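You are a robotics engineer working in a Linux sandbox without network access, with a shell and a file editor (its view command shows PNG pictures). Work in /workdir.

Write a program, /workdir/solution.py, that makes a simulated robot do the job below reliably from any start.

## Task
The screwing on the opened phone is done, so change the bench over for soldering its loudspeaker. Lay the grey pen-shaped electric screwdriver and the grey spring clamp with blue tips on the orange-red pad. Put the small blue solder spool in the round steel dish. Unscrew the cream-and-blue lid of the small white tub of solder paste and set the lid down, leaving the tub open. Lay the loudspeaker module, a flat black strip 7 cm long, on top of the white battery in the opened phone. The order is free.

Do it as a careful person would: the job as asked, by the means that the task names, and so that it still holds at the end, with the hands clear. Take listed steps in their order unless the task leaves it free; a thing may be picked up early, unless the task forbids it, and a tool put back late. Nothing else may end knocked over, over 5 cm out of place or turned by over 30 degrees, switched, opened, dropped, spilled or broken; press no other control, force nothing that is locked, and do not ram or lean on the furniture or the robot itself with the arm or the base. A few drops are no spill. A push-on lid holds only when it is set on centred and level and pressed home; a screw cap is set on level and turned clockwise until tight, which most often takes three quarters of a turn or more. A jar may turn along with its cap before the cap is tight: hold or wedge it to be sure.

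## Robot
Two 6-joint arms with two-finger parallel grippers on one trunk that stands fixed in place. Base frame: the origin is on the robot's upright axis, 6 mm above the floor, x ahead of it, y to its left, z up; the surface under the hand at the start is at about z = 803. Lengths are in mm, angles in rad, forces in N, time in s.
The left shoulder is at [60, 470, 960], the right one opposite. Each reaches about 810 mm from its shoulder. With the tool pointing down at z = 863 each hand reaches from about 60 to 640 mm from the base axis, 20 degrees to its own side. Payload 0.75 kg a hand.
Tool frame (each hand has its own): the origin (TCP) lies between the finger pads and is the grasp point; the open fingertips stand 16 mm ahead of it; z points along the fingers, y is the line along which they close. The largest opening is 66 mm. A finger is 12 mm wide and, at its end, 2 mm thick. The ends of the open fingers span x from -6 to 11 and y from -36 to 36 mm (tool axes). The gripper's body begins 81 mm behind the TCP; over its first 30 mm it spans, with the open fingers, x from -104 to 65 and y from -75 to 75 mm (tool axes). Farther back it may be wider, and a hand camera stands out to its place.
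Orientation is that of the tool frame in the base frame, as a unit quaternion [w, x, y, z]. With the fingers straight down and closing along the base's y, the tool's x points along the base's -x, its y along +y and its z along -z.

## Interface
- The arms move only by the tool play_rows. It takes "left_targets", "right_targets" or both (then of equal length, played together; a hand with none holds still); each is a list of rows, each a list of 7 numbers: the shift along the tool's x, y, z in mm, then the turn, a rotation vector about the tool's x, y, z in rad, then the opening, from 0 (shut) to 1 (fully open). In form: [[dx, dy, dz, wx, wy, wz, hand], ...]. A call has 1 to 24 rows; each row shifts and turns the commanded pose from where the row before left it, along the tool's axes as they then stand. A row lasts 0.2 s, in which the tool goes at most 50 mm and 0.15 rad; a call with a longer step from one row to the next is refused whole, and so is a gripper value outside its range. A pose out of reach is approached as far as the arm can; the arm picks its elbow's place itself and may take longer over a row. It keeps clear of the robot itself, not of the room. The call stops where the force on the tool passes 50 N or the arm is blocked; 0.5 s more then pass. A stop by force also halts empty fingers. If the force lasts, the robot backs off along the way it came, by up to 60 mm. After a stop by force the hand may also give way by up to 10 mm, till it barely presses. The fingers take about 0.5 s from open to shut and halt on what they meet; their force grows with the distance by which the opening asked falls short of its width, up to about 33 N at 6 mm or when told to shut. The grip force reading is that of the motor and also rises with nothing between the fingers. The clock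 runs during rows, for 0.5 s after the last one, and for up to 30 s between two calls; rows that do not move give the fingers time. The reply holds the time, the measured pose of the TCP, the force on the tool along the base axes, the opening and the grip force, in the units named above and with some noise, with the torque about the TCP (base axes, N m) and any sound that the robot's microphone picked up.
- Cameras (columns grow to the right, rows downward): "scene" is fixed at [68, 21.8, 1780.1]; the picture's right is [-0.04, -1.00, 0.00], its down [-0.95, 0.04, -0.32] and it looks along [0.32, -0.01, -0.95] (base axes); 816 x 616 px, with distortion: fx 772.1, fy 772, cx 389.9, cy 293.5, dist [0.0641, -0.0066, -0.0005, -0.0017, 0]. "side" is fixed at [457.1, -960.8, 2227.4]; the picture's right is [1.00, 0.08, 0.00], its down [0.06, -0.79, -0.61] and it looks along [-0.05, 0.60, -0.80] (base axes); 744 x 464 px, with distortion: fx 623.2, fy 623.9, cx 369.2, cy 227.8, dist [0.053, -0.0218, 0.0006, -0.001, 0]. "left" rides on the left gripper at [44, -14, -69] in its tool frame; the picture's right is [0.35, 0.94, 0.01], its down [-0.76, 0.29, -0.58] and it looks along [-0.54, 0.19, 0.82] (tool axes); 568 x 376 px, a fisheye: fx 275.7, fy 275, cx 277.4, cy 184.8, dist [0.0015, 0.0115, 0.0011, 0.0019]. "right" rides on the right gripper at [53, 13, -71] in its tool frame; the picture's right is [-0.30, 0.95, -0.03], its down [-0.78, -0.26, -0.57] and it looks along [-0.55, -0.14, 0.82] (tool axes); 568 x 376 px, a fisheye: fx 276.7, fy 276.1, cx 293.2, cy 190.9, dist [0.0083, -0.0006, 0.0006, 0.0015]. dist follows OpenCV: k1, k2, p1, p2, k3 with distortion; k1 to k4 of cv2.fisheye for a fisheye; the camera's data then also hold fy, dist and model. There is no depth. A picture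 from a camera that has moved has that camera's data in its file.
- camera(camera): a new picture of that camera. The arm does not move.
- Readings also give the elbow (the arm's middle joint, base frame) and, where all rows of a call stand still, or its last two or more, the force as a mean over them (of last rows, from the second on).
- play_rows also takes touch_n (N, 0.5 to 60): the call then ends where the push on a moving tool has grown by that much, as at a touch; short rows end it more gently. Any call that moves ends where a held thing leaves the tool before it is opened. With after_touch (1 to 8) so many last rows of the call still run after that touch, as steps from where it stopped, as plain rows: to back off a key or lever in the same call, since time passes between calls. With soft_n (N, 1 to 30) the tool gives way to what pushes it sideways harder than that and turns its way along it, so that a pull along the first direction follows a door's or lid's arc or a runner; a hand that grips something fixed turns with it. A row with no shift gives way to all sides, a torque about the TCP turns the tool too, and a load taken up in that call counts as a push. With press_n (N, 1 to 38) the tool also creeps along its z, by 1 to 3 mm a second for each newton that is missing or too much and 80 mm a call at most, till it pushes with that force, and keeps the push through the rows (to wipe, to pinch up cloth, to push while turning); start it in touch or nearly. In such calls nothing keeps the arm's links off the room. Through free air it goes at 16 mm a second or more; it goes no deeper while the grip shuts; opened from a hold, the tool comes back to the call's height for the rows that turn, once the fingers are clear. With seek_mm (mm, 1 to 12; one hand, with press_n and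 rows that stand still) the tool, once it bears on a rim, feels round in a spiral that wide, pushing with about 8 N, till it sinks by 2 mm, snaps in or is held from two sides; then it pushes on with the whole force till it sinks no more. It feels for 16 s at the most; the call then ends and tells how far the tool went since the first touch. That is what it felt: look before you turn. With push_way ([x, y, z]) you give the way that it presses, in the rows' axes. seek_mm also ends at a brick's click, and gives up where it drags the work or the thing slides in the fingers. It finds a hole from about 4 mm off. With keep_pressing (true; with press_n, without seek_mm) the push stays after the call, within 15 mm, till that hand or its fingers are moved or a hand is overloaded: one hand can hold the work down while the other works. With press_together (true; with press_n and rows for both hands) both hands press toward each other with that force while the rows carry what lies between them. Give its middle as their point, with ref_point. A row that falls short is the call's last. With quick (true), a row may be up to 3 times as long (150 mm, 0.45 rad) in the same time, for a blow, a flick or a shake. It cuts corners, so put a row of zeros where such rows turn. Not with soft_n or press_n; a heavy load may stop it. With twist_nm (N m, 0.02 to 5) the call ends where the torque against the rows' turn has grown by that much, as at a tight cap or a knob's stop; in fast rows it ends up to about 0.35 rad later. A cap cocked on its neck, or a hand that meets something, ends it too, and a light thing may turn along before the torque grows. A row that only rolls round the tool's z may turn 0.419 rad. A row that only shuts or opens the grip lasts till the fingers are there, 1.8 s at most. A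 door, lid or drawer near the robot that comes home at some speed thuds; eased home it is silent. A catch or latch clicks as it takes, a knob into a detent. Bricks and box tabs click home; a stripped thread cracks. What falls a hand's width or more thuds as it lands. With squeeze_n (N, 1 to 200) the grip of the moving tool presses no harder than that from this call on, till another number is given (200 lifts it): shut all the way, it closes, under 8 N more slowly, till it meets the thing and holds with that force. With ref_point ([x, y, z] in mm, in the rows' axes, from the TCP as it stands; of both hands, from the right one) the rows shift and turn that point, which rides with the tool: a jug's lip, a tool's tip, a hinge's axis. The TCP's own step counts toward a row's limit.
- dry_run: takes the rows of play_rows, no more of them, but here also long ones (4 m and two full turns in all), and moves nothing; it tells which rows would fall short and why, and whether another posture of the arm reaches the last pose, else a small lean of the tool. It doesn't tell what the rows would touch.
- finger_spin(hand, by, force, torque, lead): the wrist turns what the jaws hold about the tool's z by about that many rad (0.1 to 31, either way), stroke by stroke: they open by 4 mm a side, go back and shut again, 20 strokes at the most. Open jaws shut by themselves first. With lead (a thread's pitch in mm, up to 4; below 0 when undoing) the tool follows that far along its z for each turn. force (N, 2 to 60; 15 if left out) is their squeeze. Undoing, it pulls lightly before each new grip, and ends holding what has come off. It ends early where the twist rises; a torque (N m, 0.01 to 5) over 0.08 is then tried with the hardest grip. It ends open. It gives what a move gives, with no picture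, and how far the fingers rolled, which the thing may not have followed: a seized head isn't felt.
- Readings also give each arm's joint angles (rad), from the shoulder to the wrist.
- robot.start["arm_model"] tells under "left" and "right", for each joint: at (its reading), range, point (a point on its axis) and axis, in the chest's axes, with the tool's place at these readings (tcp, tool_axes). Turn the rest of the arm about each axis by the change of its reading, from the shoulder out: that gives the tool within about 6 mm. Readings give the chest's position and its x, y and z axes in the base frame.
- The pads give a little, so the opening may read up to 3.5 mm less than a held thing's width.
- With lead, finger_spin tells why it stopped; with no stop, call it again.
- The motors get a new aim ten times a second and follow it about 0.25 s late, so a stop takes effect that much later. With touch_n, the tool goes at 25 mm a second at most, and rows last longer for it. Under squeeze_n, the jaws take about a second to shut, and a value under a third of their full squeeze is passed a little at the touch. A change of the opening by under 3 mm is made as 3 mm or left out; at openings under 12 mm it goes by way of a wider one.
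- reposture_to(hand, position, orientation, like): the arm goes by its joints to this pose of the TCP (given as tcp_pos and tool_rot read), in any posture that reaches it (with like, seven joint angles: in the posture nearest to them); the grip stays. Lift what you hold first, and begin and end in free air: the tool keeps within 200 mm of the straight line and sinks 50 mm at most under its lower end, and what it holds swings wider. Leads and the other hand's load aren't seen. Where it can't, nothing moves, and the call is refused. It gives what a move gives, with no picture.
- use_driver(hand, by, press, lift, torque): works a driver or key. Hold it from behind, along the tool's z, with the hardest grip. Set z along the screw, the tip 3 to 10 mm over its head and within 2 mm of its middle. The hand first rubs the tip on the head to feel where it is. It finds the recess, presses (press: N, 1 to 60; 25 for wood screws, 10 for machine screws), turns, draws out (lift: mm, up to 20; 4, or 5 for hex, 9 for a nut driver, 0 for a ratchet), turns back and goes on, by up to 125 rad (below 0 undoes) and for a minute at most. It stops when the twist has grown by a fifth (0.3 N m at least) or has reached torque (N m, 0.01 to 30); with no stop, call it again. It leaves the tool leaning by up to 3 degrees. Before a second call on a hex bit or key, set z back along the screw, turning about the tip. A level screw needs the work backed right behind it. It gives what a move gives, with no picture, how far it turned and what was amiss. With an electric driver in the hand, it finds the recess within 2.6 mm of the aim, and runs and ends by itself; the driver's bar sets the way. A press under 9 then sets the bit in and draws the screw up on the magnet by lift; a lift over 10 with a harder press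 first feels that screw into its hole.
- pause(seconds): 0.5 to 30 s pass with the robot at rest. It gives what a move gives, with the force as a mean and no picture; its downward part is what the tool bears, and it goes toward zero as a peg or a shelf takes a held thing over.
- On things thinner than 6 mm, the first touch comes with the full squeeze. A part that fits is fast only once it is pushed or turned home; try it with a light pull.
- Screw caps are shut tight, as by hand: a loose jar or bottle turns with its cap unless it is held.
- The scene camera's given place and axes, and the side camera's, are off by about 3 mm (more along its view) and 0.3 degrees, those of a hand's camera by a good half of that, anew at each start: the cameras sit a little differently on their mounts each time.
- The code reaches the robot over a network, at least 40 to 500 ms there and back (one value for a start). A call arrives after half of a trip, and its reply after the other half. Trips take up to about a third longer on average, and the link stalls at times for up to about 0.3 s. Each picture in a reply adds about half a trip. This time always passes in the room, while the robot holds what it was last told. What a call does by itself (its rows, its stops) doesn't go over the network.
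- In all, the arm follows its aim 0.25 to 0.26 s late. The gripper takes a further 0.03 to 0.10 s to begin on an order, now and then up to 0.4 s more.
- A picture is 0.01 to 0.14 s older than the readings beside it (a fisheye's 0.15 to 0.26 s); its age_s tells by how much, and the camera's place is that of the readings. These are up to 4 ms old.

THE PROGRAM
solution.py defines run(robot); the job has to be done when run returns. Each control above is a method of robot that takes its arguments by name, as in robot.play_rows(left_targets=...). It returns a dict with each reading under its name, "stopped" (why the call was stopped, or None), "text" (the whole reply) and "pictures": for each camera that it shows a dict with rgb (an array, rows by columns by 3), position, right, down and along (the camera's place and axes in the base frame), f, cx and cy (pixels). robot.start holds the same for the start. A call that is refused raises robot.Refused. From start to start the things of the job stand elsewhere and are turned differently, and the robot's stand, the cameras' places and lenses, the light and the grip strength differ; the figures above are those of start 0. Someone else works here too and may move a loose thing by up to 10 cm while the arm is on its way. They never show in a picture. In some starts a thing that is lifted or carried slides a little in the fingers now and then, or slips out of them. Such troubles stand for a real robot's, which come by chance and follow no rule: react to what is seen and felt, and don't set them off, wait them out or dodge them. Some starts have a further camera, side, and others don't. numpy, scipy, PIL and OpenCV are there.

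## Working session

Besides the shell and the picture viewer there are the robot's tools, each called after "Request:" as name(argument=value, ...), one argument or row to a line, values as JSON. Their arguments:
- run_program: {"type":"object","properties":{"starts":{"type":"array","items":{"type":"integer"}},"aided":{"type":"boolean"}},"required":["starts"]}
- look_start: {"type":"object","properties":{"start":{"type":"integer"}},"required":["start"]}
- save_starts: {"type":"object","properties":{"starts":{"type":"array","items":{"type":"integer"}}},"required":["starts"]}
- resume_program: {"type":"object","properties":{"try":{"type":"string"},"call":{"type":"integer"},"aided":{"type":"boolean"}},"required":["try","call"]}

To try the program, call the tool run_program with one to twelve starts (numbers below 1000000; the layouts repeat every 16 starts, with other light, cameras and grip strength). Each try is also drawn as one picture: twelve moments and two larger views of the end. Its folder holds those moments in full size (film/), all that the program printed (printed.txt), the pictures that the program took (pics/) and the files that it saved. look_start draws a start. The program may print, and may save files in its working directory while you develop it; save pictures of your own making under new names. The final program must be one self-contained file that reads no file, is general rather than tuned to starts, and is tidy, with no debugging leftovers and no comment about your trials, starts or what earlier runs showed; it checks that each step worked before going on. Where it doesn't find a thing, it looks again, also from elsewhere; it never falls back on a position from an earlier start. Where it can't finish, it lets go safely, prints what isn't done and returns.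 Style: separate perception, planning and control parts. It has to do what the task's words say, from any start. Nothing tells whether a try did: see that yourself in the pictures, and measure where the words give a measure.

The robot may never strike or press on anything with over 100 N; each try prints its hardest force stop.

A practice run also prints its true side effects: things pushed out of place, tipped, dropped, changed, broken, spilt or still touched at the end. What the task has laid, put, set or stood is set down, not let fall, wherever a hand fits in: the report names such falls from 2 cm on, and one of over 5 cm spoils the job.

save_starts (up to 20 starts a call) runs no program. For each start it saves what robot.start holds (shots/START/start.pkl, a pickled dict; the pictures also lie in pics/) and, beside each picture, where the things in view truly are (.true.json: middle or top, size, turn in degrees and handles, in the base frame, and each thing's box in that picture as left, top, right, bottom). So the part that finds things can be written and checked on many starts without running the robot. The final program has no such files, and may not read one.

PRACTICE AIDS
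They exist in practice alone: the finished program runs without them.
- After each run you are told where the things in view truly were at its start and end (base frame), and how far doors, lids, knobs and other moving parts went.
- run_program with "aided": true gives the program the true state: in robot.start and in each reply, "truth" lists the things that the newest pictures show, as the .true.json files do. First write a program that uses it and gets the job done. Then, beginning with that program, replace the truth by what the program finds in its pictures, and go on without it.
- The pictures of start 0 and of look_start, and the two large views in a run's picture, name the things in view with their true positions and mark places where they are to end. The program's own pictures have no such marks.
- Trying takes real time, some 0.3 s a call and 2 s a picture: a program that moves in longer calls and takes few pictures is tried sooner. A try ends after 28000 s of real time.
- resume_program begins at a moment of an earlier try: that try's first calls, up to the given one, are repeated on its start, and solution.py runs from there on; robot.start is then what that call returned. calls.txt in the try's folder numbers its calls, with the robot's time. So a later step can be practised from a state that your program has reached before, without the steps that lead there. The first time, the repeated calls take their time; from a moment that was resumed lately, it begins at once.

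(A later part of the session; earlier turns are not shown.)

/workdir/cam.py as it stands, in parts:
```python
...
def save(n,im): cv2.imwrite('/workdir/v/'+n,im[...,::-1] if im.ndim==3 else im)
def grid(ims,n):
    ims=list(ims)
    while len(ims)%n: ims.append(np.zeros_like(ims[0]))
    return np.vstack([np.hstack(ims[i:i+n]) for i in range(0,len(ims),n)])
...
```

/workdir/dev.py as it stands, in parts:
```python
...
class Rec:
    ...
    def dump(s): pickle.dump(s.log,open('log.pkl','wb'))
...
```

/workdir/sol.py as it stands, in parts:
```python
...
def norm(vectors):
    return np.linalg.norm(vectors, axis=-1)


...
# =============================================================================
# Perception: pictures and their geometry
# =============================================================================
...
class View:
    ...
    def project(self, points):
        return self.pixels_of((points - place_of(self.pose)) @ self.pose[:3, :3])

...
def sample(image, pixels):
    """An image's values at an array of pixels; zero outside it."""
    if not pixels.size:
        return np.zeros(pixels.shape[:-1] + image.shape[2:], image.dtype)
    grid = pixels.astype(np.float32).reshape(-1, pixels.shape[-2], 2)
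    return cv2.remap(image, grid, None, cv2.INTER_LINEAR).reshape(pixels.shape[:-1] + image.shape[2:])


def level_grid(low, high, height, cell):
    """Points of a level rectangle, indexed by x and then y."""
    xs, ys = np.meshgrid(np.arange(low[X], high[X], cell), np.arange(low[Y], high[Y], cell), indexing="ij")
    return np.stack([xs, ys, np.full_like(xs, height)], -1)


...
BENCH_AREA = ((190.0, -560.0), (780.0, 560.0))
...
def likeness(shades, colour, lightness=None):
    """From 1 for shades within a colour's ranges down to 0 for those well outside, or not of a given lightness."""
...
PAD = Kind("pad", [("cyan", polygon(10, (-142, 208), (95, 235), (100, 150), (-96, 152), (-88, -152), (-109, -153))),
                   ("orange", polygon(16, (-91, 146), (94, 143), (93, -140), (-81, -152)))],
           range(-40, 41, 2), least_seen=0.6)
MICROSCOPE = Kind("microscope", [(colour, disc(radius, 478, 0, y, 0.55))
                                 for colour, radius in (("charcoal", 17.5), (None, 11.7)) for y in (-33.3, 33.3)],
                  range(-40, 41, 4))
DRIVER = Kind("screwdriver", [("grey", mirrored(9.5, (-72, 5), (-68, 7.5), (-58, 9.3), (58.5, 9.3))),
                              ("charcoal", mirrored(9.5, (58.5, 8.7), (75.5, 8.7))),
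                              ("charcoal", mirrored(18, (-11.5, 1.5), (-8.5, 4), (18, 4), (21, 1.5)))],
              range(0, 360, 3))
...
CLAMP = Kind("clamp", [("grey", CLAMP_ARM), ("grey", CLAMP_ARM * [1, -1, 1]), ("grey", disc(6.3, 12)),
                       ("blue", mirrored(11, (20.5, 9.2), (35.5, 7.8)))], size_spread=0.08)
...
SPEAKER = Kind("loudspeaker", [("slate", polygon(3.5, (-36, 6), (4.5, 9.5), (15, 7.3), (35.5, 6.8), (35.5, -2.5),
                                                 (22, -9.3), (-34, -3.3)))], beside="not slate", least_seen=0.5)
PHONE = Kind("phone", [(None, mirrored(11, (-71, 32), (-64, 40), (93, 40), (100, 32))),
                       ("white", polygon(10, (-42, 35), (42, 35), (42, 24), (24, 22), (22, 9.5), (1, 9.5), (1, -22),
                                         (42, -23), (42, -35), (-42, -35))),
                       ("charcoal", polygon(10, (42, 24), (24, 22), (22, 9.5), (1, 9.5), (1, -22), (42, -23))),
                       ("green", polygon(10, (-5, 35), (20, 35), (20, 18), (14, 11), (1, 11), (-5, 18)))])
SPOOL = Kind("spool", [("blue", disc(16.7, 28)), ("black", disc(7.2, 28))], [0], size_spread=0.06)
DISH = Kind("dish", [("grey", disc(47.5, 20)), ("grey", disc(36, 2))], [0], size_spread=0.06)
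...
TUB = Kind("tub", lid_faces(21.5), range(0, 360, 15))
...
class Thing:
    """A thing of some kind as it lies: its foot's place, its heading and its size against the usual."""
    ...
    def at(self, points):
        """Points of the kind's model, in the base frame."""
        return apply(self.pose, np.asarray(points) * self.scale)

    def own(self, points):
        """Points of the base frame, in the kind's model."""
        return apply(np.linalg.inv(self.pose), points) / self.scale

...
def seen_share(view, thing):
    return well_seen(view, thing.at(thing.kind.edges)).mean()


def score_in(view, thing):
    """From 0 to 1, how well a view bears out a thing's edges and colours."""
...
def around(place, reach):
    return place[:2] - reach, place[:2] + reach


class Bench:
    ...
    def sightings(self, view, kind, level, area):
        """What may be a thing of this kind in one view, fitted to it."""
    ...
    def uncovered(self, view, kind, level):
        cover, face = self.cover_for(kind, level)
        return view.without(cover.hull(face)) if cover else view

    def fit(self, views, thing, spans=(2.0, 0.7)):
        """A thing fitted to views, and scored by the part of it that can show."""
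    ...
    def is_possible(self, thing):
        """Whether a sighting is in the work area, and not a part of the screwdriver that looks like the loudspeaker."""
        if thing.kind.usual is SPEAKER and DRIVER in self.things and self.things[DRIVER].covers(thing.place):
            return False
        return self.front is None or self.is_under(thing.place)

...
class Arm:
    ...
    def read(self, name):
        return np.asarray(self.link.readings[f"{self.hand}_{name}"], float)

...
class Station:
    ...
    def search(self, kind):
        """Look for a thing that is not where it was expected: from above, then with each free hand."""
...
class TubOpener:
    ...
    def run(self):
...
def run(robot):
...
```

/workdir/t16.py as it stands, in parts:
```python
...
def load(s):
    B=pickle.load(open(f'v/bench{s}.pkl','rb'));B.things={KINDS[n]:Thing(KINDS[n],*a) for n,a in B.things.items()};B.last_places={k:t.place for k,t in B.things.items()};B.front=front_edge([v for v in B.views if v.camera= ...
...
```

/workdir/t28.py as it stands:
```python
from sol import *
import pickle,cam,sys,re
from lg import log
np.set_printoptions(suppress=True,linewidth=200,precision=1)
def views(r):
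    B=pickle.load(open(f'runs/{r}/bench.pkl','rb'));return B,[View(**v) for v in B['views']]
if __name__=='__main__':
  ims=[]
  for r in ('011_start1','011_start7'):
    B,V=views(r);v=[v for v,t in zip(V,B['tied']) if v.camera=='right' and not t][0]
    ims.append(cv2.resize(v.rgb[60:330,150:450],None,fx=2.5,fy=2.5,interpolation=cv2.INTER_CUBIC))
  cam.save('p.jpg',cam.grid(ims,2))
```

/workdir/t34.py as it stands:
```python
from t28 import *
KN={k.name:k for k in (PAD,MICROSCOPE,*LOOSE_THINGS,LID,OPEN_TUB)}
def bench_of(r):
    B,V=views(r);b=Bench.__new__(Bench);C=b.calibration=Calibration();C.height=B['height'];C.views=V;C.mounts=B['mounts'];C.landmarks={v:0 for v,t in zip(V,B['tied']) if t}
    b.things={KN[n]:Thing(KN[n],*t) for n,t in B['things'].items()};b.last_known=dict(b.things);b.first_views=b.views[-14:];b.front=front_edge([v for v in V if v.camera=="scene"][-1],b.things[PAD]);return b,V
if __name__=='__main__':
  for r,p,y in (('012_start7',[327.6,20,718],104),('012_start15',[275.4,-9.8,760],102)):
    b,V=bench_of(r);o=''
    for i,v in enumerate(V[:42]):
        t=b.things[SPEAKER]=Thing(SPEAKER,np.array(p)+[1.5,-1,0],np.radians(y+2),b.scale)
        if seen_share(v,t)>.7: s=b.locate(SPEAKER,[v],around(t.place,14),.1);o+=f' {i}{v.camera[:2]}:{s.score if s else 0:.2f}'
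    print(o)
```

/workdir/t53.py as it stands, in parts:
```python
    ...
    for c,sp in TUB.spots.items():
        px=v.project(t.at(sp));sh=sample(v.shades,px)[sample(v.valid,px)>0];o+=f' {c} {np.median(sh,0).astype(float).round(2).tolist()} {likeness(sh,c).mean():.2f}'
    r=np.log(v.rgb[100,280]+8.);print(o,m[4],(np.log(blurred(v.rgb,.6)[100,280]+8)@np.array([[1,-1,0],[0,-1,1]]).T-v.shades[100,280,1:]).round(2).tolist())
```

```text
truly, parts that move: microscope head slides from -19 (shut) to 19 (open) mm: -0 at the start, -0 to -0 on the way, -0 at the end; focus knob turns from -150 (shut) to 150 (open) degrees: -0 at the start, -0 to -0 on the way, -0 at the end; sprung jaw slides from 0 (shut) to 14 (open) mm: -0 at the start, -0 to -0 on the way, -0 at the end; tighten button slides from 0 (shut) to 1 (open) mm: -0 at the start, -0 to -0 on the way, -0 at the end; loosen button slides from 0 (shut) to 1 (open) mm: -0 at the start, -0 to -0 on the way, -0 at the end; screwdriver bit turns from 0 (shut) to 360 (open) degrees: 0 at the start, 0 to 0 on the way, 0 at the end; pliers arm turns from 0 (shut) to 28 (open) degrees: -0 at the start, -0 to -0 on the way, -0 at the end; spray trigger turns from 0 (shut) to 22 (open) degrees: -0 at the start, -0 to -0 on the way, -0 at the end
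The bench is changed over.

start 63: the program ran to its end; ended at 566 s after 190 calls; force stops 0; side effects: none; picture: runs/033_start63/film.png
truly, at the start (base frame, mm): electric screwdriver middle [337.0, -93.0, 757.0], turned -81.0 degrees; heat pad middle [458.0, -22.0, 763.0], turned -88.0 degrees; solder spool middle [268.0, 174.0, 761.0], turned -86.0 degrees; parts dish top [290.0, 304.0, 750.0], turned -96.0 degrees; solder paste tub middle [259.0, 95.0, 757.0], turned -70.0 degrees; loudspeaker module middle [302.0, 73.0, 750.0], turned 2.0 degrees; phone battery middle [279.0, -14.0, 756.0], turned -84.0 degrees; spring clamp middle [275.0, -225.0, 754.0], turned -3.0 degrees; focus knob middle [446.0, 117.0, 1071.0], turned to -0.0 degrees (shut -150.0, open 150.0); red test probe middle [329.0, 68.0, 954.0], turned 99.0 degrees; microscope head middle [369.0, 78.0, 1071.0], slid to -0.0 (shut -19.0, open 19.0); flat screwdriver middle [380.0, 292.0, 773.0], turned -85.0 degrees; sprung jaw middle [381.0, 246.0, 761.0], slid to -0.0 (shut 0.0, open 15.0); hex bolt middle [318.0, 230.0, 754.0], turned -26.0 degrees; board holder middle [408.0, 245.0, 758.0], turned -1.0 degrees; plastic block middle [384.0, 189.0, 751.0], turned -88.0 degrees
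truly, at the end (base frame, mm): electric screwdriver middle [447.0, -26.0, 773.0], turned -130.0 degrees; heat pad middle [458.0, -22.0, 763.0], turned -88.0 degrees; solder spool middle [299.0, 303.0, 764.0], turned -108.0 degrees; parts dish top [291.0, 304.0, 750.0], turned -95.0 degrees; solder paste tub middle [252.0, 94.0, 757.0], turned -70.0 degrees; loudspeaker module middle [277.0, -12.0, 759.0], turned 96.0 degrees; phone battery middle [277.0, -14.0, 756.0], turned -84.0 degrees; spring clamp middle [502.0, -31.0, 769.0], turned -120.0 degrees; spray trigger middle [281.0, -416.0, 760.0], turned to -0.0 degrees (shut 0.0, open 22.0); 9 V battery middle [413.0, -535.0, 772.0], turned -68.0 degrees; pliers arm middle [388.0, -464.0, 752.0], turned to 0.0 degrees (shut 0.0, open 28.0); alcohol sprayer middle [294.0, -375.0, 764.0], turned 4.0 degrees; orange pliers middle [383.0, -455.0, 752.0], turned -3.0 degrees; large USB connector middle [449.0, -439.0, 752.0], turned -14.0 degrees; white cable middle [392.0, -342.0, 756.0]; parts dish middle [291.0, 304.0, 757.0], turned -95.0 degrees
truly, parts that move: focus knob turns from -150 (shut) to 150 (open) degrees: -0 at the start, -0 to -0 on the way, -0 at the end; microscope head slides from -19 (shut) to 19 (open) mm: -0 at the start, -0 to -0 on the way, -0 at the end; sprung jaw slides from 0 (shut) to 15 (open) mm: -0 at the start, -0 to -0 on the way, -0 at the end; tighten button slides from 0 (shut) to 1 (open) mm: -0 at the start, -0 to -0 on the way, -0 at the end; loosen button slides from 0 (shut) to 1 (open) mm: -0 at the start, -0 to -0 on the way, -0 at the end; screwdriver bit turns from 0 (shut) to 360 (open) degrees: 0 at the start, 0 to 0 on the way, 0 at the end; spray trigger turns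 from 0 (shut) to 22 (open) degrees: -0 at the start, -0 to -0 on the way, -0 at the end; pliers arm turns from 0 (shut) to 28 (open) degrees: 0 at the start, 0 to 0 on the way, 0 at the end
The bench is changed over.

start 64: the program ran to its end; ended at 812 s after 293 calls; force stops 0; side effects: straight tweezers tipped; straight tweezers was pushed out of place; picture: runs/033_start64/film.png
truly, at the start (base frame, mm): electric screwdriver middle [413.0, -95.0, 812.0], turned -80.0 degrees; heat pad middle [545.0, -15.0, 819.0], turned -87.0 degrees; solder spool middle [339.0, 233.0, 816.0], turned -147.0 degrees; parts dish top [338.0, 329.0, 805.0], turned -74.0 degrees; solder paste tub middle [358.0, 116.0, 812.0], turned -82.0 degrees; loudspeaker module middle [373.0, 86.0, 805.0], turned 2.0 degrees; phone battery middle [349.0, -10.0, 810.0], turned -84.0 degrees; spring clamp middle [348.0, -240.0, 810.0], turned -2.0 degrees; red test probe middle [402.0, 81.0, 1027.0], turned 108.0 degrees; microscope head middle [446.0, 92.0, 1156.0], slid to -0.0 (shut -21.0, open 21.0); tub lid middle [358.0, 116.0, 823.0], turned -82.0 degrees; focus knob middle [530.0, 137.0, 1156.0], turned to -0.0 degrees (shut -150.0, open 150.0); plastic washer middle [382.0, 183.0, 804.0], turned -69.0 degrees; hex bolt middle [404.0, 212.0, 809.0], turned -78.0 degrees; small circuit board middle [402.0, 155.0, 804.0], turned -33.0 degrees; opened phone middle [350.0, -23.0, 810.0], turned -84.0 degrees
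truly, at the end (base frame, mm): electric screwdriver middle [548.0, -16.0, 829.0], turned -129.0 degrees; heat pad middle [549.0, -16.0, 819.0], turned -87.0 degrees; solder spool middle [346.0, 315.0, 821.0], turned -144.0 degrees; parts dish top [342.0, 324.0, 805.0], turned -75.0 degrees; solder paste tub middle [349.0, 125.0, 812.0], turned -82.0 degrees; loudspeaker module middle [351.0, -9.0, 815.0], turned 93.0 degrees; phone battery middle [349.0, -10.0, 810.0], turned -84.0 degrees; spring clamp middle [578.0, -55.0, 826.0], turned -121.0 degrees; spray trigger middle [358.0, -449.0, 815.0], turned to -0.0 degrees (shut 0.0, open 22.0); alcohol sprayer middle [372.0, -403.0, 820.0], turned 4.0 degrees; long driver bit middle [332.0, -347.0, 805.0], turned -34.0 degrees; parts dish middle [342.0, 324.0, 813.0], turned -75.0 degrees; cotton bud middle [353.0, -336.0, 805.0], turned -25.0 degrees; pliers arm middle [476.0, -500.0, 807.0], turned to -0.0 degrees (shut 0.0, open 28.0); orange pliers middle [470.0, -490.0, 807.0], turned -2.0 degrees; thin rubber ring middle [321.0, -279.0, 804.0], turned -88.0 degrees
truly, parts that move: microscope head slides from -21 (shut) to 21 (open) mm: -0 at the start, -0 to -0 on the way, -0 at the end; focus knob turns from -150 (shut) to 150 (open) degrees: -0 at the start, -0 to -0 on the way, -0 at the end; tighten button slides from 0 (shut) to 1 (open) mm: -0 at the start, -0 to -0 on the way, -0 at the end; loosen button slides from 0 (shut) to 1 (open) mm: -0 at the start, -0 to -0 on the way, -0 at the end; spray trigger turns from 0 (shut) to 22 (open) degrees: -0 at the start, -0 to -0 on the way, -0 at the end; pliers arm turns from 0 (shut) to 28 (open) degrees: -0 at the start, -0 to -0 on the way, -0 at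 the end; sprung jaw slides from 0 (shut) to 15 (open) mm: -0 at the start, -0 to -0 on the way, -0 at the end; clamp arm turns from 0 (shut) to 26 (open) degrees: -0 at the start, -0 to -0 on the way, -0 at the end
Trying to lay the loudspeaker on the battery: the right hand missed the loudspeaker.
Trying to lay the loudspeaker on the battery: the right hand missed the loudspeaker.
Trying to lay the loudspeaker on the battery: the right hand missed the loudspeaker.
The bench is changed over.

start 65: the program ran to its end; ended at 517 s after 191 calls; force stops 0; side effects: none; picture: runs/033_start65/film.png
truly, at the start (base frame, mm): electric screwdriver middle [338.0, -78.0, 783.0], turned -85.0 degrees; heat pad middle [472.0, -12.0, 789.0], turned -93.0 degrees; solder spool middle [302.0, 230.0, 787.0], turned 52.0 degrees; parts dish top [318.0, 340.0, 776.0], turned -105.0 degrees; solder paste tub middle [305.0, 172.0, 783.0], turned -96.0 degrees; loudspeaker module middle [315.0, 100.0, 776.0], turned -3.0 degrees; phone battery middle [283.0, 10.0, 781.0], turned -90.0 degrees; spring clamp middle [263.0, -216.0, 780.0], turned -3.0 degrees; red test probe middle [343.0, 93.0, 990.0], turned 101.0 degrees; microscope head middle [386.0, 99.0, 1114.0], slid to -0.0 (shut -20.0, open 20.0); focus knob middle [470.0, 135.0, 1114.0], turned to -0.0 degrees (shut -150.0, open 150.0); flat screwdriver middle [414.0, 323.0, 799.0], turned -89.0 degrees; hex bolt middle [367.0, 215.0, 780.0], turned -68.0 degrees; board holder middle [440.0, 272.0, 783.0], turned -6.0 degrees; blank card middle [407.0, 306.0, 774.0], turned -93.0 degrees; parts dish middle [318.0, 340.0, 784.0], turned -105.0 degrees
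truly, at the end (base frame, mm): electric screwdriver middle [480.0, -17.0, 798.0], turned -130.0 degrees; heat pad middle [472.0, -12.0, 789.0], turned -93.0 degrees; solder spool middle [309.0, 339.0, 791.0], turned 79.0 degrees; parts dish top [316.0, 340.0, 776.0], turned -105.0 degrees; solder paste tub middle [306.0, 173.0, 783.0], turned -96.0 degrees; loudspeaker module middle [282.0, 10.0, 785.0], turned 92.0 degrees; phone battery middle [285.0, 9.0, 781.0], turned -89.0 degrees; spring clamp middle [433.0, 8.0, 796.0], turned 59.0 degrees; 9 V battery middle [376.0, -554.0, 799.0], turned -93.0 degrees; pliers arm middle [363.0, -472.0, 778.0], turned to 0.0 degrees (shut 0.0, open 28.0); spray trigger middle [252.0, -412.0, 784.0], turned to -0.0 degrees (shut 0.0, open 22.0); orange pliers middle [358.0, -461.0, 778.0], turned -7.0 degrees; alcohol sprayer middle [268.0, -369.0, 788.0], turned 0.0 degrees; parts dish middle [316.0, 340.0, 784.0], turned -105.0 degrees; large USB connector middle [438.0, -428.0, 778.0], turned -22.0 degrees; cotton bud middle [240.0, -338.0, 776.0], turned -70.0 degrees
truly, parts that move: microscope head slides from -20 (shut) to 20 (open) mm: -0 at the start, -0 to -0 on the way, -0 at the end; focus knob turns from -150 (shut) to 150 (open) degrees: -0 at the start, -0 to -0 on the way, -0 at the end; tighten button slides from 0 (shut) to 1 (open) mm: -0 at the start, -0 to -0 on the way, -0 at the end; loosen button slides from 0 (shut) to 1 (open) mm: -0 at the start, -0 to -0 on the way, -0 at the end; screwdriver bit turns from 0 (shut) to 360 (open) degrees: 0 at the start, 0 to 0 on the way, 0 at the end; pliers arm turns from 0 (shut) to 28 (open) degrees: 0 at the start, 0 to 0 on the way, 0 at the end; spray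 trigger turns from 0 (shut) to 22 (open) degrees: -0 at the start, -0 to -0 on the way, -0 at the end; sprung jaw slides from 0 (shut) to 15 (open) mm: -0 at the start, -0 to -0 on the way, -0 at the end
The bench is changed over.

start 66: the program ran to its end; ended at 489 s after 184 calls; force stops 0; side effects: none; picture: runs/033_start66/film.png
truly, at the start (base frame, mm): electric screwdriver middle [372.0, -131.0, 749.0], turned -79.0 degrees; heat pad middle [492.0, -55.0, 755.0], turned -87.0 degrees; solder spool middle [315.0, 94.0, 753.0], turned 77.0 degrees; parts dish top [301.0, 259.0, 742.0], turned -79.0 degrees; solder paste tub middle [301.0, 140.0, 749.0], turned -81.0 degrees; loudspeaker module middle [332.0, 34.0, 742.0], turned 3.0 degrees; phone battery middle [312.0, -53.0, 747.0], turned -83.0 degrees; spring clamp middle [315.0, -264.0, 746.0], turned -1.0 degrees; red test probe middle [360.0, 31.0, 946.0], turned 113.0 degrees; flat screwdriver middle [404.0, 256.0, 765.0], turned -83.0 degrees; sprung jaw middle [408.0, 210.0, 752.0], slid to -0.0 (shut 0.0, open 14.0); microscope head middle [400.0, 41.0, 1064.0], slid to -0.0 (shut -19.0, open 19.0); focus knob middle [475.0, 83.0, 1064.0], turned to -0.0 degrees (shut -150.0, open 150.0); board holder middle [433.0, 210.0, 749.0], turned 1.0 degrees; blank card middle [399.0, 238.0, 741.0], turned -87.0 degrees; hex bolt middle [386.0, 150.0, 746.0], turned -79.0 degrees
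truly, at the end (base frame, mm): electric screwdriver middle [481.0, -60.0, 765.0], turned -130.0 degrees; heat pad middle [492.0, -55.0, 755.0], turned -87.0 degrees; solder spool middle [295.0, 249.0, 757.0], turned 125.0 degrees; parts dish top [299.0, 256.0, 742.0], turned -77.0 degrees; solder paste tub middle [300.0, 138.0, 749.0], turned -81.0 degrees; loudspeaker module middle [312.0, -52.0, 751.0], turned -48.0 degrees; phone battery middle [310.0, -54.0, 747.0], turned -83.0 degrees; spring clamp middle [516.0, -78.0, 761.0], turned 39.0 degrees; spray trigger middle [327.0, -455.0, 751.0], turned to -0.0 degrees (shut 0.0, open 22.0); alcohol sprayer middle [339.0, -413.0, 756.0], turned 5.0 degrees; long driver bit middle [301.0, -363.0, 742.0], turned -33.0 degrees; orange pliers middle [430.0, -491.0, 744.0], turned -1.0 degrees; pliers arm middle [436.0, -501.0, 745.0], turned to -0.0 degrees (shut 0.0, open 28.0); cotton bud middle [320.0, -352.0, 742.0], turned -24.0 degrees; white cable middle [425.0, -381.0, 745.0]; 9 V battery middle [470.0, -580.0, 764.0], turned -93.0 degrees
truly, parts that move: sprung jaw slides from 0 (shut) to 14 (open) mm: -0 at the start, -0 to -0 on the way, -0 at the end; microscope head slides from -19 (shut) to 19 (open) mm: -0 at the start, -0 to -0 on the way, -0 at the end; focus knob turns from -150 (shut) to 150 (open) degrees: -0 at the start, -0 to -0 on the way, -0 at the end; tighten button slides from 0 (shut) to 1 (open) mm: -0 at the start, -0 to -0 on the way, -0 at the end; loosen button slides from 0 (shut) to 1 (open) mm: -0 at the start, -0 to -0 on the way, -0 at the end; screwdriver bit turns from 0 (shut) to 360 (open) degrees: 0 at the start, 0 to 0 on the way, 0 at the end; spray trigger turns from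 0 (shut) to 22 (open) degrees: -0 at the start, -0 to -0 on the way, -0 at the end; pliers arm turns from 0 (shut) to 28 (open) degrees: -0 at the start, -0 to -0 on the way, -0 at the end
The bench is changed over.

start 67: the program ran to its end; ended at 522 s after 196 calls; force stops 0; side effects: none; picture: runs/033_start67/film.png
truly, at the start (base frame, mm): electric screwdriver middle [367.0, -111.0, 824.0], turned -84.0 degrees; heat pad middle [504.0, -40.0, 830.0], turned -91.0 degrees; solder spool middle [321.0, 208.0, 828.0], turned 47.0 degrees; parts dish top [314.0, 340.0, 816.0], turned -79.0 degrees; solder paste tub middle [316.0, 132.0, 823.0], turned -100.0 degrees; loudspeaker module middle [339.0, 73.0, 816.0], turned -2.0 degrees; phone battery middle [308.0, -22.0, 822.0], turned -88.0 degrees; spring clamp middle [296.0, -256.0, 820.0], turned -10.0 degrees; red test probe middle [368.0, 66.0, 1039.0], turned 102.0 degrees; flat screwdriver middle [438.0, 308.0, 841.0], turned -88.0 degrees; microscope head middle [413.0, 74.0, 1169.0], slid to -0.0 (shut -21.0, open 21.0); sprung jaw middle [437.0, 257.0, 827.0], slid to -0.0 (shut 0.0, open 16.0); focus knob middle [499.0, 113.0, 1169.0], turned to -0.0 degrees (shut -150.0, open 150.0); hex bolt middle [408.0, 194.0, 821.0], turned -84.0 degrees; wire offcut middle [380.0, 203.0, 815.0], turned -136.0 degrees; plastic block middle [437.0, 195.0, 818.0], turned -92.0 degrees
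truly, at the end (base frame, mm): electric screwdriver middle [499.0, -40.0, 841.0], turned -141.0 degrees; heat pad middle [505.0, -40.0, 830.0], turned -92.0 degrees; solder spool middle [309.0, 344.0, 832.0], turned 48.0 degrees; parts dish top [316.0, 339.0, 816.0], turned -79.0 degrees; solder paste tub middle [317.0, 129.0, 823.0], turned -101.0 degrees; loudspeaker module middle [304.0, -21.0, 826.0], turned 86.0 degrees; phone battery middle [306.0, -20.0, 822.0], turned -88.0 degrees; spring clamp middle [503.0, -89.0, 838.0], turned 18.0 degrees; spray trigger middle [287.0, -461.0, 826.0], turned to -0.0 degrees (shut 0.0, open 22.0); alcohol sprayer middle [304.0, -417.0, 831.0], turned 0.0 degrees; orange pliers middle [396.0, -510.0, 819.0], turned -6.0 degrees; pliers arm middle [402.0, -521.0, 819.0], turned to -0.0 degrees (shut 0.0, open 28.0); long driver bit middle [268.0, -358.0, 816.0], turned -38.0 degrees; cotton bud middle [290.0, -348.0, 816.0], turned -29.0 degrees; parts dish middle [316.0, 339.0, 825.0], turned -79.0 degrees; 9 V battery middle [418.0, -602.0, 840.0], turned -94.0 degrees
truly, parts that move: microscope head slides from -21 (shut) to 21 (open) mm: -0 at the start, -0 to -0 on the way, -0 at the end; sprung jaw slides from 0 (shut) to 16 (open) mm: -0 at the start, -0 to -0 on the way, -0 at the end; focus knob turns from -150 (shut) to 150 (open) degrees: -0 at the start, -0 to -0 on the way, -0 at the end; tighten button slides from 0 (shut) to 1 (open) mm: -0 at the start, -0 to -0 on the way, -0 at the end; loosen button slides from 0 (shut) to 1 (open) mm: -0 at the start, -0 to -0 on the way, -0 at the end; screwdriver bit turns from 0 (shut) to 360 (open) degrees: -0 at the start, -0 to -0 on the way, -0 at the end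; spray trigger turns from 0 (shut) to 22 (open) degrees: -0 at the start, -0 to -0 on the way, -0 at the end; pliers arm turns from 0 (shut) to 28 (open) degrees: -0 at the start, -0 to -0 on the way, -0 at the end
The bench is changed over.
```

```bash
cd /workdir; grep -E 'locate loud|approach loud|TROUBLE|search|STEP lay the loud|grip.*loud' runs/033_start64/trace.txt | cut -c1-140; echo; grep -E 'locate loud|approach loud|TROUBLE|search' runs/033_start62/trace.txt | cut -c1-140
```

```text
40  locate loudspeaker ['s', 'r', 'r'] (array([ 488.4, -261.9,  803.6]), 2, 1.01, 0.48) 26.8s
163 STEP lay the loudspeaker on the battery
169  locate loudspeaker ['r'] None 0.8s
169  locate loudspeaker ['r'] (array([ 592.5, -292.2,  804.2]), 341, 0.945, 0.54) 1.0s
172  locate loudspeaker ['r'] (array([ 584. , -298.5,  803.9]), 338, 0.923, 0.49) 0.8s
175  locate loudspeaker ['r'] (array([ 572. , -288.2,  804.2]), 158, 0.985, 0.48) 0.8s
178  locate loudspeaker ['r'] (array([ 576.1, -290.4,  804. ]), 158, 0.962, 0.48) 0.8s
178 approach loudspeaker right cost 1 [-0.   1.3 -4.3] yaw -1 pitch 0 goal [349.3  -7.3 813.5]
189 TROUBLE the right hand missed the loudspeaker
195  locate loudspeaker ['r'] (array([ 580.1, -298.2,  803.9]), 337, 0.894, 0.46) 0.9s
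198  locate loudspeaker ['r'] (array([ 582. , -298.9,  804. ]), 337, 0.897, 0.44) 0.9s
198 approach loudspeaker right cost 1 [-0.   1.3 -4. ] yaw 179 pitch 0 goal [349.3  -7.3 813.5]
203 TROUBLE the right hand missed the loudspeaker
209  locate loudspeaker ['r'] (array([ 589.8, -307.5,  803.8]), 335, 0.945, 0.42) 0.8s
212  locate loudspeaker ['r'] (array([ 578.2, -301.1,  803.8]), 336, 0.916, 0.42) 0.8s
215  locate loudspeaker ['r'] (array([ 583.1, -303.6,  803.7]), 336, 0.93, 0.42) 0.8s
215 approach loudspeaker right cost 1 [ 0.   1.3 -4.2] yaw 179 pitch 0 goal [349.3  -7.3 813.5]
221 TROUBLE the right hand missed the loudspeaker
226 STEP lay the loudspeaker on the battery
229  locate loudspeaker ['r'] (array([ 599.4, -325.9,  803.8]), 148, 0.916, 0.41) 0.8s
232  locate loudspeaker ['r'] None 0.8s
232  locate loudspeaker ['r'] None 1.2s
234  locate loudspeaker ['s'] (array([ 547.7, -298. ,  803.8]), 328, 0.962, 0.36) 0.6s
237  locate loudspeaker ['r'] None 1.0s
240  locate loudspeaker ['r'] None 1.1s
243  locate loudspeaker ['r'] None 1.1s
246  locate loudspeaker ['r'] None 1.1s
249  locate loudspeaker ['r'] None 0.6s
252  locate loudspeaker ['r'] None 0.4s
256  locate loudspeaker ['r'] None 0.7s
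261  locate loudspeaker ['l'] None 0.0s
264  locate loudspeaker ['l'] None 0.0s
268  locate loudspeaker ['l'] None 0.0s
269  locate loudspeaker ['s', 'r', 'r'] (array([375.4,  87.9, 803.4]), 3, 0.999, 0.47) 17.4s
269 search loudspeaker
273  locate loudspeaker ['l'] (array([375.1,  87.8, 804.7]), 2, 1.021, 0.66) 0.5s
273 approach loudspeaker left cost 155 [-8.2  1.3 -4.3] yaw -1 pitch 4 goal [349.3  -7.3 813.5]
279  grip (np.float64(17.349611010042167), 12, 'loudspeaker') 16.0 9.8 [367.2  86.  803.5]
289  locate loudspeaker ['l'] (array([351.2,  -6.8, 813.9]), 88, 1.014, 0.6) 0.5s
293  locate loudspeaker ['s'] (array([351.9,  -7.8, 813.6]), 89, 1.002, 0.78) 0.5s

40  locate loudspeaker ['s', 'r', 'r'] (array([343.8, 112.6, 736. ]), -3, 0.935, 0.67) 2.5s
179  locate loudspeaker ['l'] (array([344.5, 113.3, 737.6]), 357, 0.925, 0.56) 0.6s
179 approach loudspeaker left cost 93 [-16.7   4.   -3.8] yaw 9 pitch 4 goal [313.3  28.4 745.6]
194  locate loudspeaker ['l'] (array([305.4,  38.6, 744.8]), 98, 0.976, 0.46) 0.8s
197  locate loudspeaker ['l'] (array([305.4,  32.5, 745.6]), 97, 0.924, 0.65) 0.5s
197 approach loudspeaker left cost 182 [ 0.   1.3 -3.8] yaw -1 pitch 4 goal [313.3  28.4 745.6]
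216  locate loudspeaker ['l'] (array([309.7,  25.1, 744.7]), 96, 0.883, 0.63) 0.6s
219  locate loudspeaker ['s'] (array([308.1,  23.6, 744.8]), 93, 0.906, 0.45) 0.4s
```

```bash
cd /workdir && export OMP_NUM_THREADS=1 OPENBLAS_NUM_THREADS=1; cat > t58.py <<'E'
from t34 import *
b,V=bench_of('033_start64');t=Thing(SPEAKER,np.array([375.1,87.8,804]),np.radians(2),1.0);ims=[]
for i,v in enumerate(V[:14]):
    if seen_share(v,t)>.3:
        f=b.fit([v],t,(1.2,));o=f'{i} {v.camera} seen {seen_share(v,t):.2f} score {f.score:.2f}'
        for c,sp in SPEAKER.spots.items():
            px=v.project(t.at(sp));sh=sample(v.shades,px)[sample(v.valid,px)>0];o+=f' {np.median(sh,0).astype(float).round(2).tolist()} {likeness(sh,c).mean():.2f}'
        print(o)
        g=level_grid(*around(t.place,55),807,.45)[::-1,::-1];im=sample(v.rgb,v.project(g)).copy();im[sample(v.valid,v.project(g))==0]//=2;cv2.putText(im,str(i),(5,20),0,.7,(255,255,0),2);ims.append(im)
L=log('033_start64')
g=cam.grid(ims,5);h=cam.grid([np.ascontiguousarray(L[i][2]['pictures']['right']['rgb']) for i in (169,178)],2)
cam.save('p.jpg',np.vstack([g,cv2.resize(h,(g.shape[1],400))]))
E
python3 t58.py
```

```text
0 scene seen 0.39 score 0.30 [4.64, 0.01, 0.04] 0.91 [4.76, 0.2, 0.04] 0.94
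1 left seen 1.00 score 0.64 [4.24, -0.03, 0.04] 0.98 [4.42, 0.17, 0.03] 0.95
2 right seen 0.64 score 0.56 [4.04, -0.02, -0.01] 0.90 [4.22, 0.24, 0.02] 0.91
4 left seen 1.00 score 0.02 [4.86, -0.0, -0.0] 0.53 [4.65, 0.07, 0.02] 0.91
6 left seen 0.78 score 0.03 [4.7, 0.02, -0.03] 0.53 [4.32, 0.15, 0.02] 0.94
7 left seen 0.42 score 0.19 [4.17, -0.02, -0.0] 0.97 [4.28, 0.14, -0.0] 0.95
10 right seen 0.46 score 0.46 [4.35, -0.0, -0.01] 0.82 [4.52, 0.12, 0.01] 0.84
11 right seen 1.00 score 0.65 [4.13, -0.03, 0.01] 0.93 [4.29, 0.18, 0.04] 0.82
13 scene seen 0.39 score 0.29 [4.65, 0.01, 0.04] 0.91 [4.76, 0.19, 0.04] 0.94
```

View /workdir/v/p.jpg

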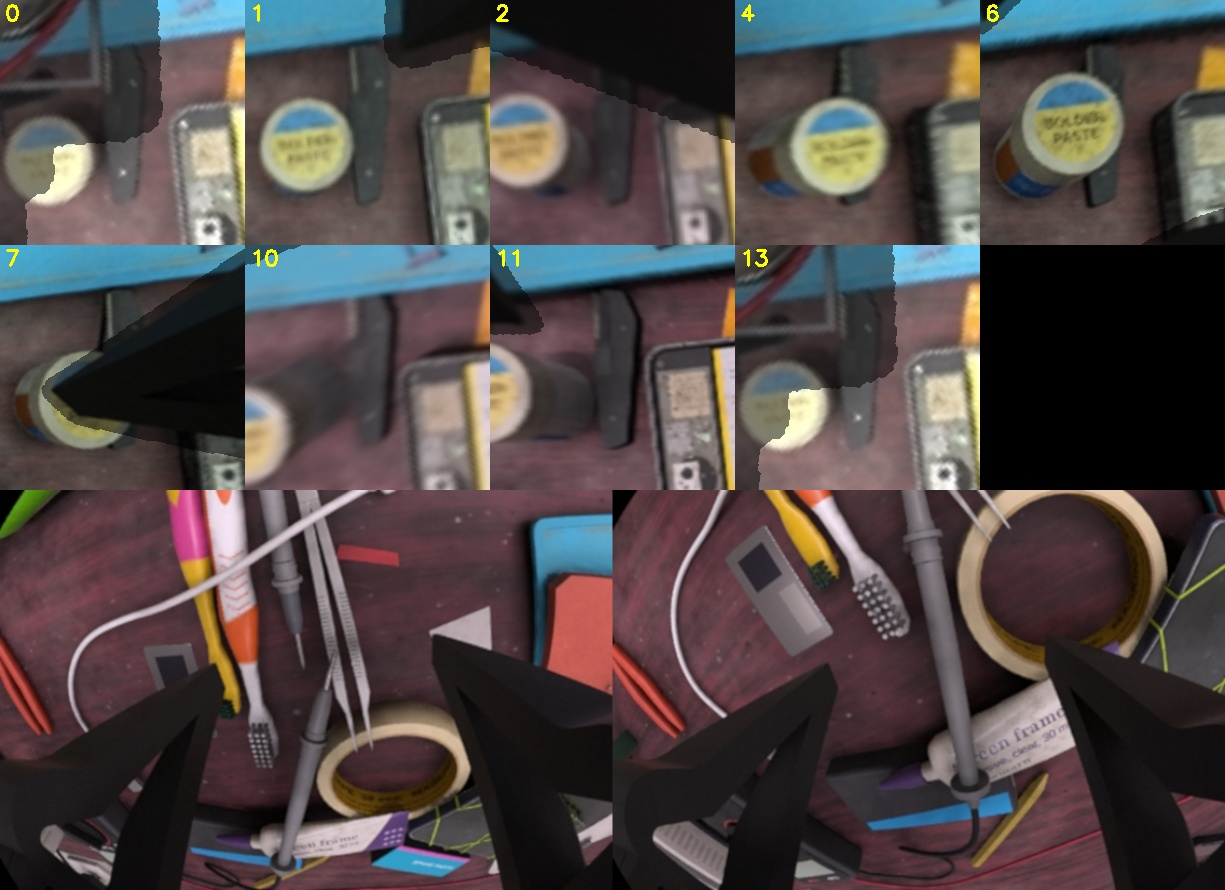

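```bash
cd /workdir && export OMP_NUM_THREADS=1 OPENBLAS_NUM_THREADS=1; cat > t59.py <<'E'
from t34 import *
import glob
def one(run):
    b,V=bench_of(run[5:]);tr=open(run+'/trace.txt').read();out=[]
    def first(n,K):
        m=re.search(r"locate "+n+r" \[.*?\] \(array\(\[(.*?)\]\), (.*?), (.*?), (.*?)\)",tr);return Thing(K,np.array(eval(m[1])),np.radians(float(m[2])),float(m[3]))
    b.things={PAD:b.things[PAD],MICROSCOPE:b.things[MICROSCOPE],**{K:first(K.name,K) for K in (PHONE,DISH,SPOOL,TUB,DRIVER,CLAMP)}}
    p=b.things[PAD]
    for i,v in enumerate(V[:14]):
        for t in b.sightings(v,SPEAKER,b.height,BENCH_AREA):
            if t.score>.33 and b.is_possible(t):
                u=b.uncovered(v,SPEAKER,t.place[Z])
                sh=[max(score_in(u,replace(t,place=t.at([s*d,0,0]))) for s in(1,-1)) for d in (12,20)]
                out.append((int(run.split('start')[1]),i,*p.own(t.place)[:2],t.score,*sh,norm(t.place-b.things[PHONE].place)/b.scale))
    return out
if __name__=='__main__':
    from multiprocessing import Pool
    with Pool(2) as P_: R=sum(P_.map(one,sorted(glob.glob('runs/02[159]*')+glob.glob('runs/033*')),1),[])
    pickle.dump(np.array(R),open('v/sight.pkl','wb'))
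E
timeout 570 python3 t59.py; python3 - <<'E'
import pickle,numpy as np
np.set_printoptions(suppress=True,precision=2,linewidth=150)
R=pickle.load(open('/workdir/v/sight.pkl','rb'))
c=np.median(R[R[:,4]>.66,2:4],0);T=np.hypot(*(R[:,2:4]-c).T)<22;print(c,T.sum(),(~T).sum())
q=[0,5,25,50,75,95,100]
G=np.hypot(*(R[:,2:4]-c).T)<8
for n,m in(('true',G&(R[:,4]>.4)),('false',~T&(R[:,4]>.4))):
    print(n,m.sum(),'score',np.percentile(R[m,4],q),'\n r12',np.percentile(R[m,5]/R[m,4],q),'r20',np.percentile(R[m,6]/R[m,4],q),'\n dist',np.percentile(R[m,7],q))
F=R[~T&(R[:,7]<240)&(R[:,4]>.38)];print(F[np.argsort(-F[:,4])][:14])
E
```

```text
[-166.37  103.28] 577 97
true 499 score [0.4  0.48 0.55 0.61 0.69 0.75 1.01] 
 r12 [0.27 0.54 0.63 0.71 0.8  0.87 0.99] r20 [0.21 0.35 0.43 0.51 0.62 0.71 0.81] 
 dist [ 93.47  95.86  97.52  98.61  99.68 101.59 103.04]
false 35 score [0.4  0.4  0.42 0.46 0.52 0.58 0.61] 
 r12 [0.54 0.61 0.84 0.91 0.99 1.05 1.08] r20 [0.35 0.4  0.65 0.79 0.91 1.03 1.03] 
 dist [ 72.02  78.83 145.   223.41 373.54 476.6  597.48]
[[  45.      1.    -67.9  -164.22    0.59    0.32    0.21  216.36]
 [  49.      1.    -48.94  -94.08    0.58    0.59    0.6   181.59]
 [  45.      1.    -68.65 -166.4     0.57    0.35    0.26  217.69]
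 [  49.      1.    -38.95 -115.78    0.57    0.51    0.4   202.07]
 [  49.      1.    -42.18 -109.52    0.55    0.49    0.42  195.62]
 [  38.      1.    -18.71 -122.34    0.49    0.49    0.51  223.41]
 [  55.     10.   -152.8   -66.34    0.49    0.3     0.17   89.49]
 [  57.     11.   -126.66  -30.74    0.49    0.39    0.35   79.71]
 [  38.      1.    -26.05 -105.76    0.46    0.46    0.44  207.61]
 [  51.     12.   -132.24  -40.95    0.46    0.46    0.35   84.45]
 [  65.     10.   -142.98  101.79    0.45    0.45    0.46  106.11]
 [  55.      4.   -144.36  104.5     0.44    0.32    0.23  108.41]
 [  40.      4.   -143.75  104.08    0.44    0.33    0.18  108.05]
 [  51.      8.   -131.36  -25.72    0.43    0.37    0.3    76.77]]
```

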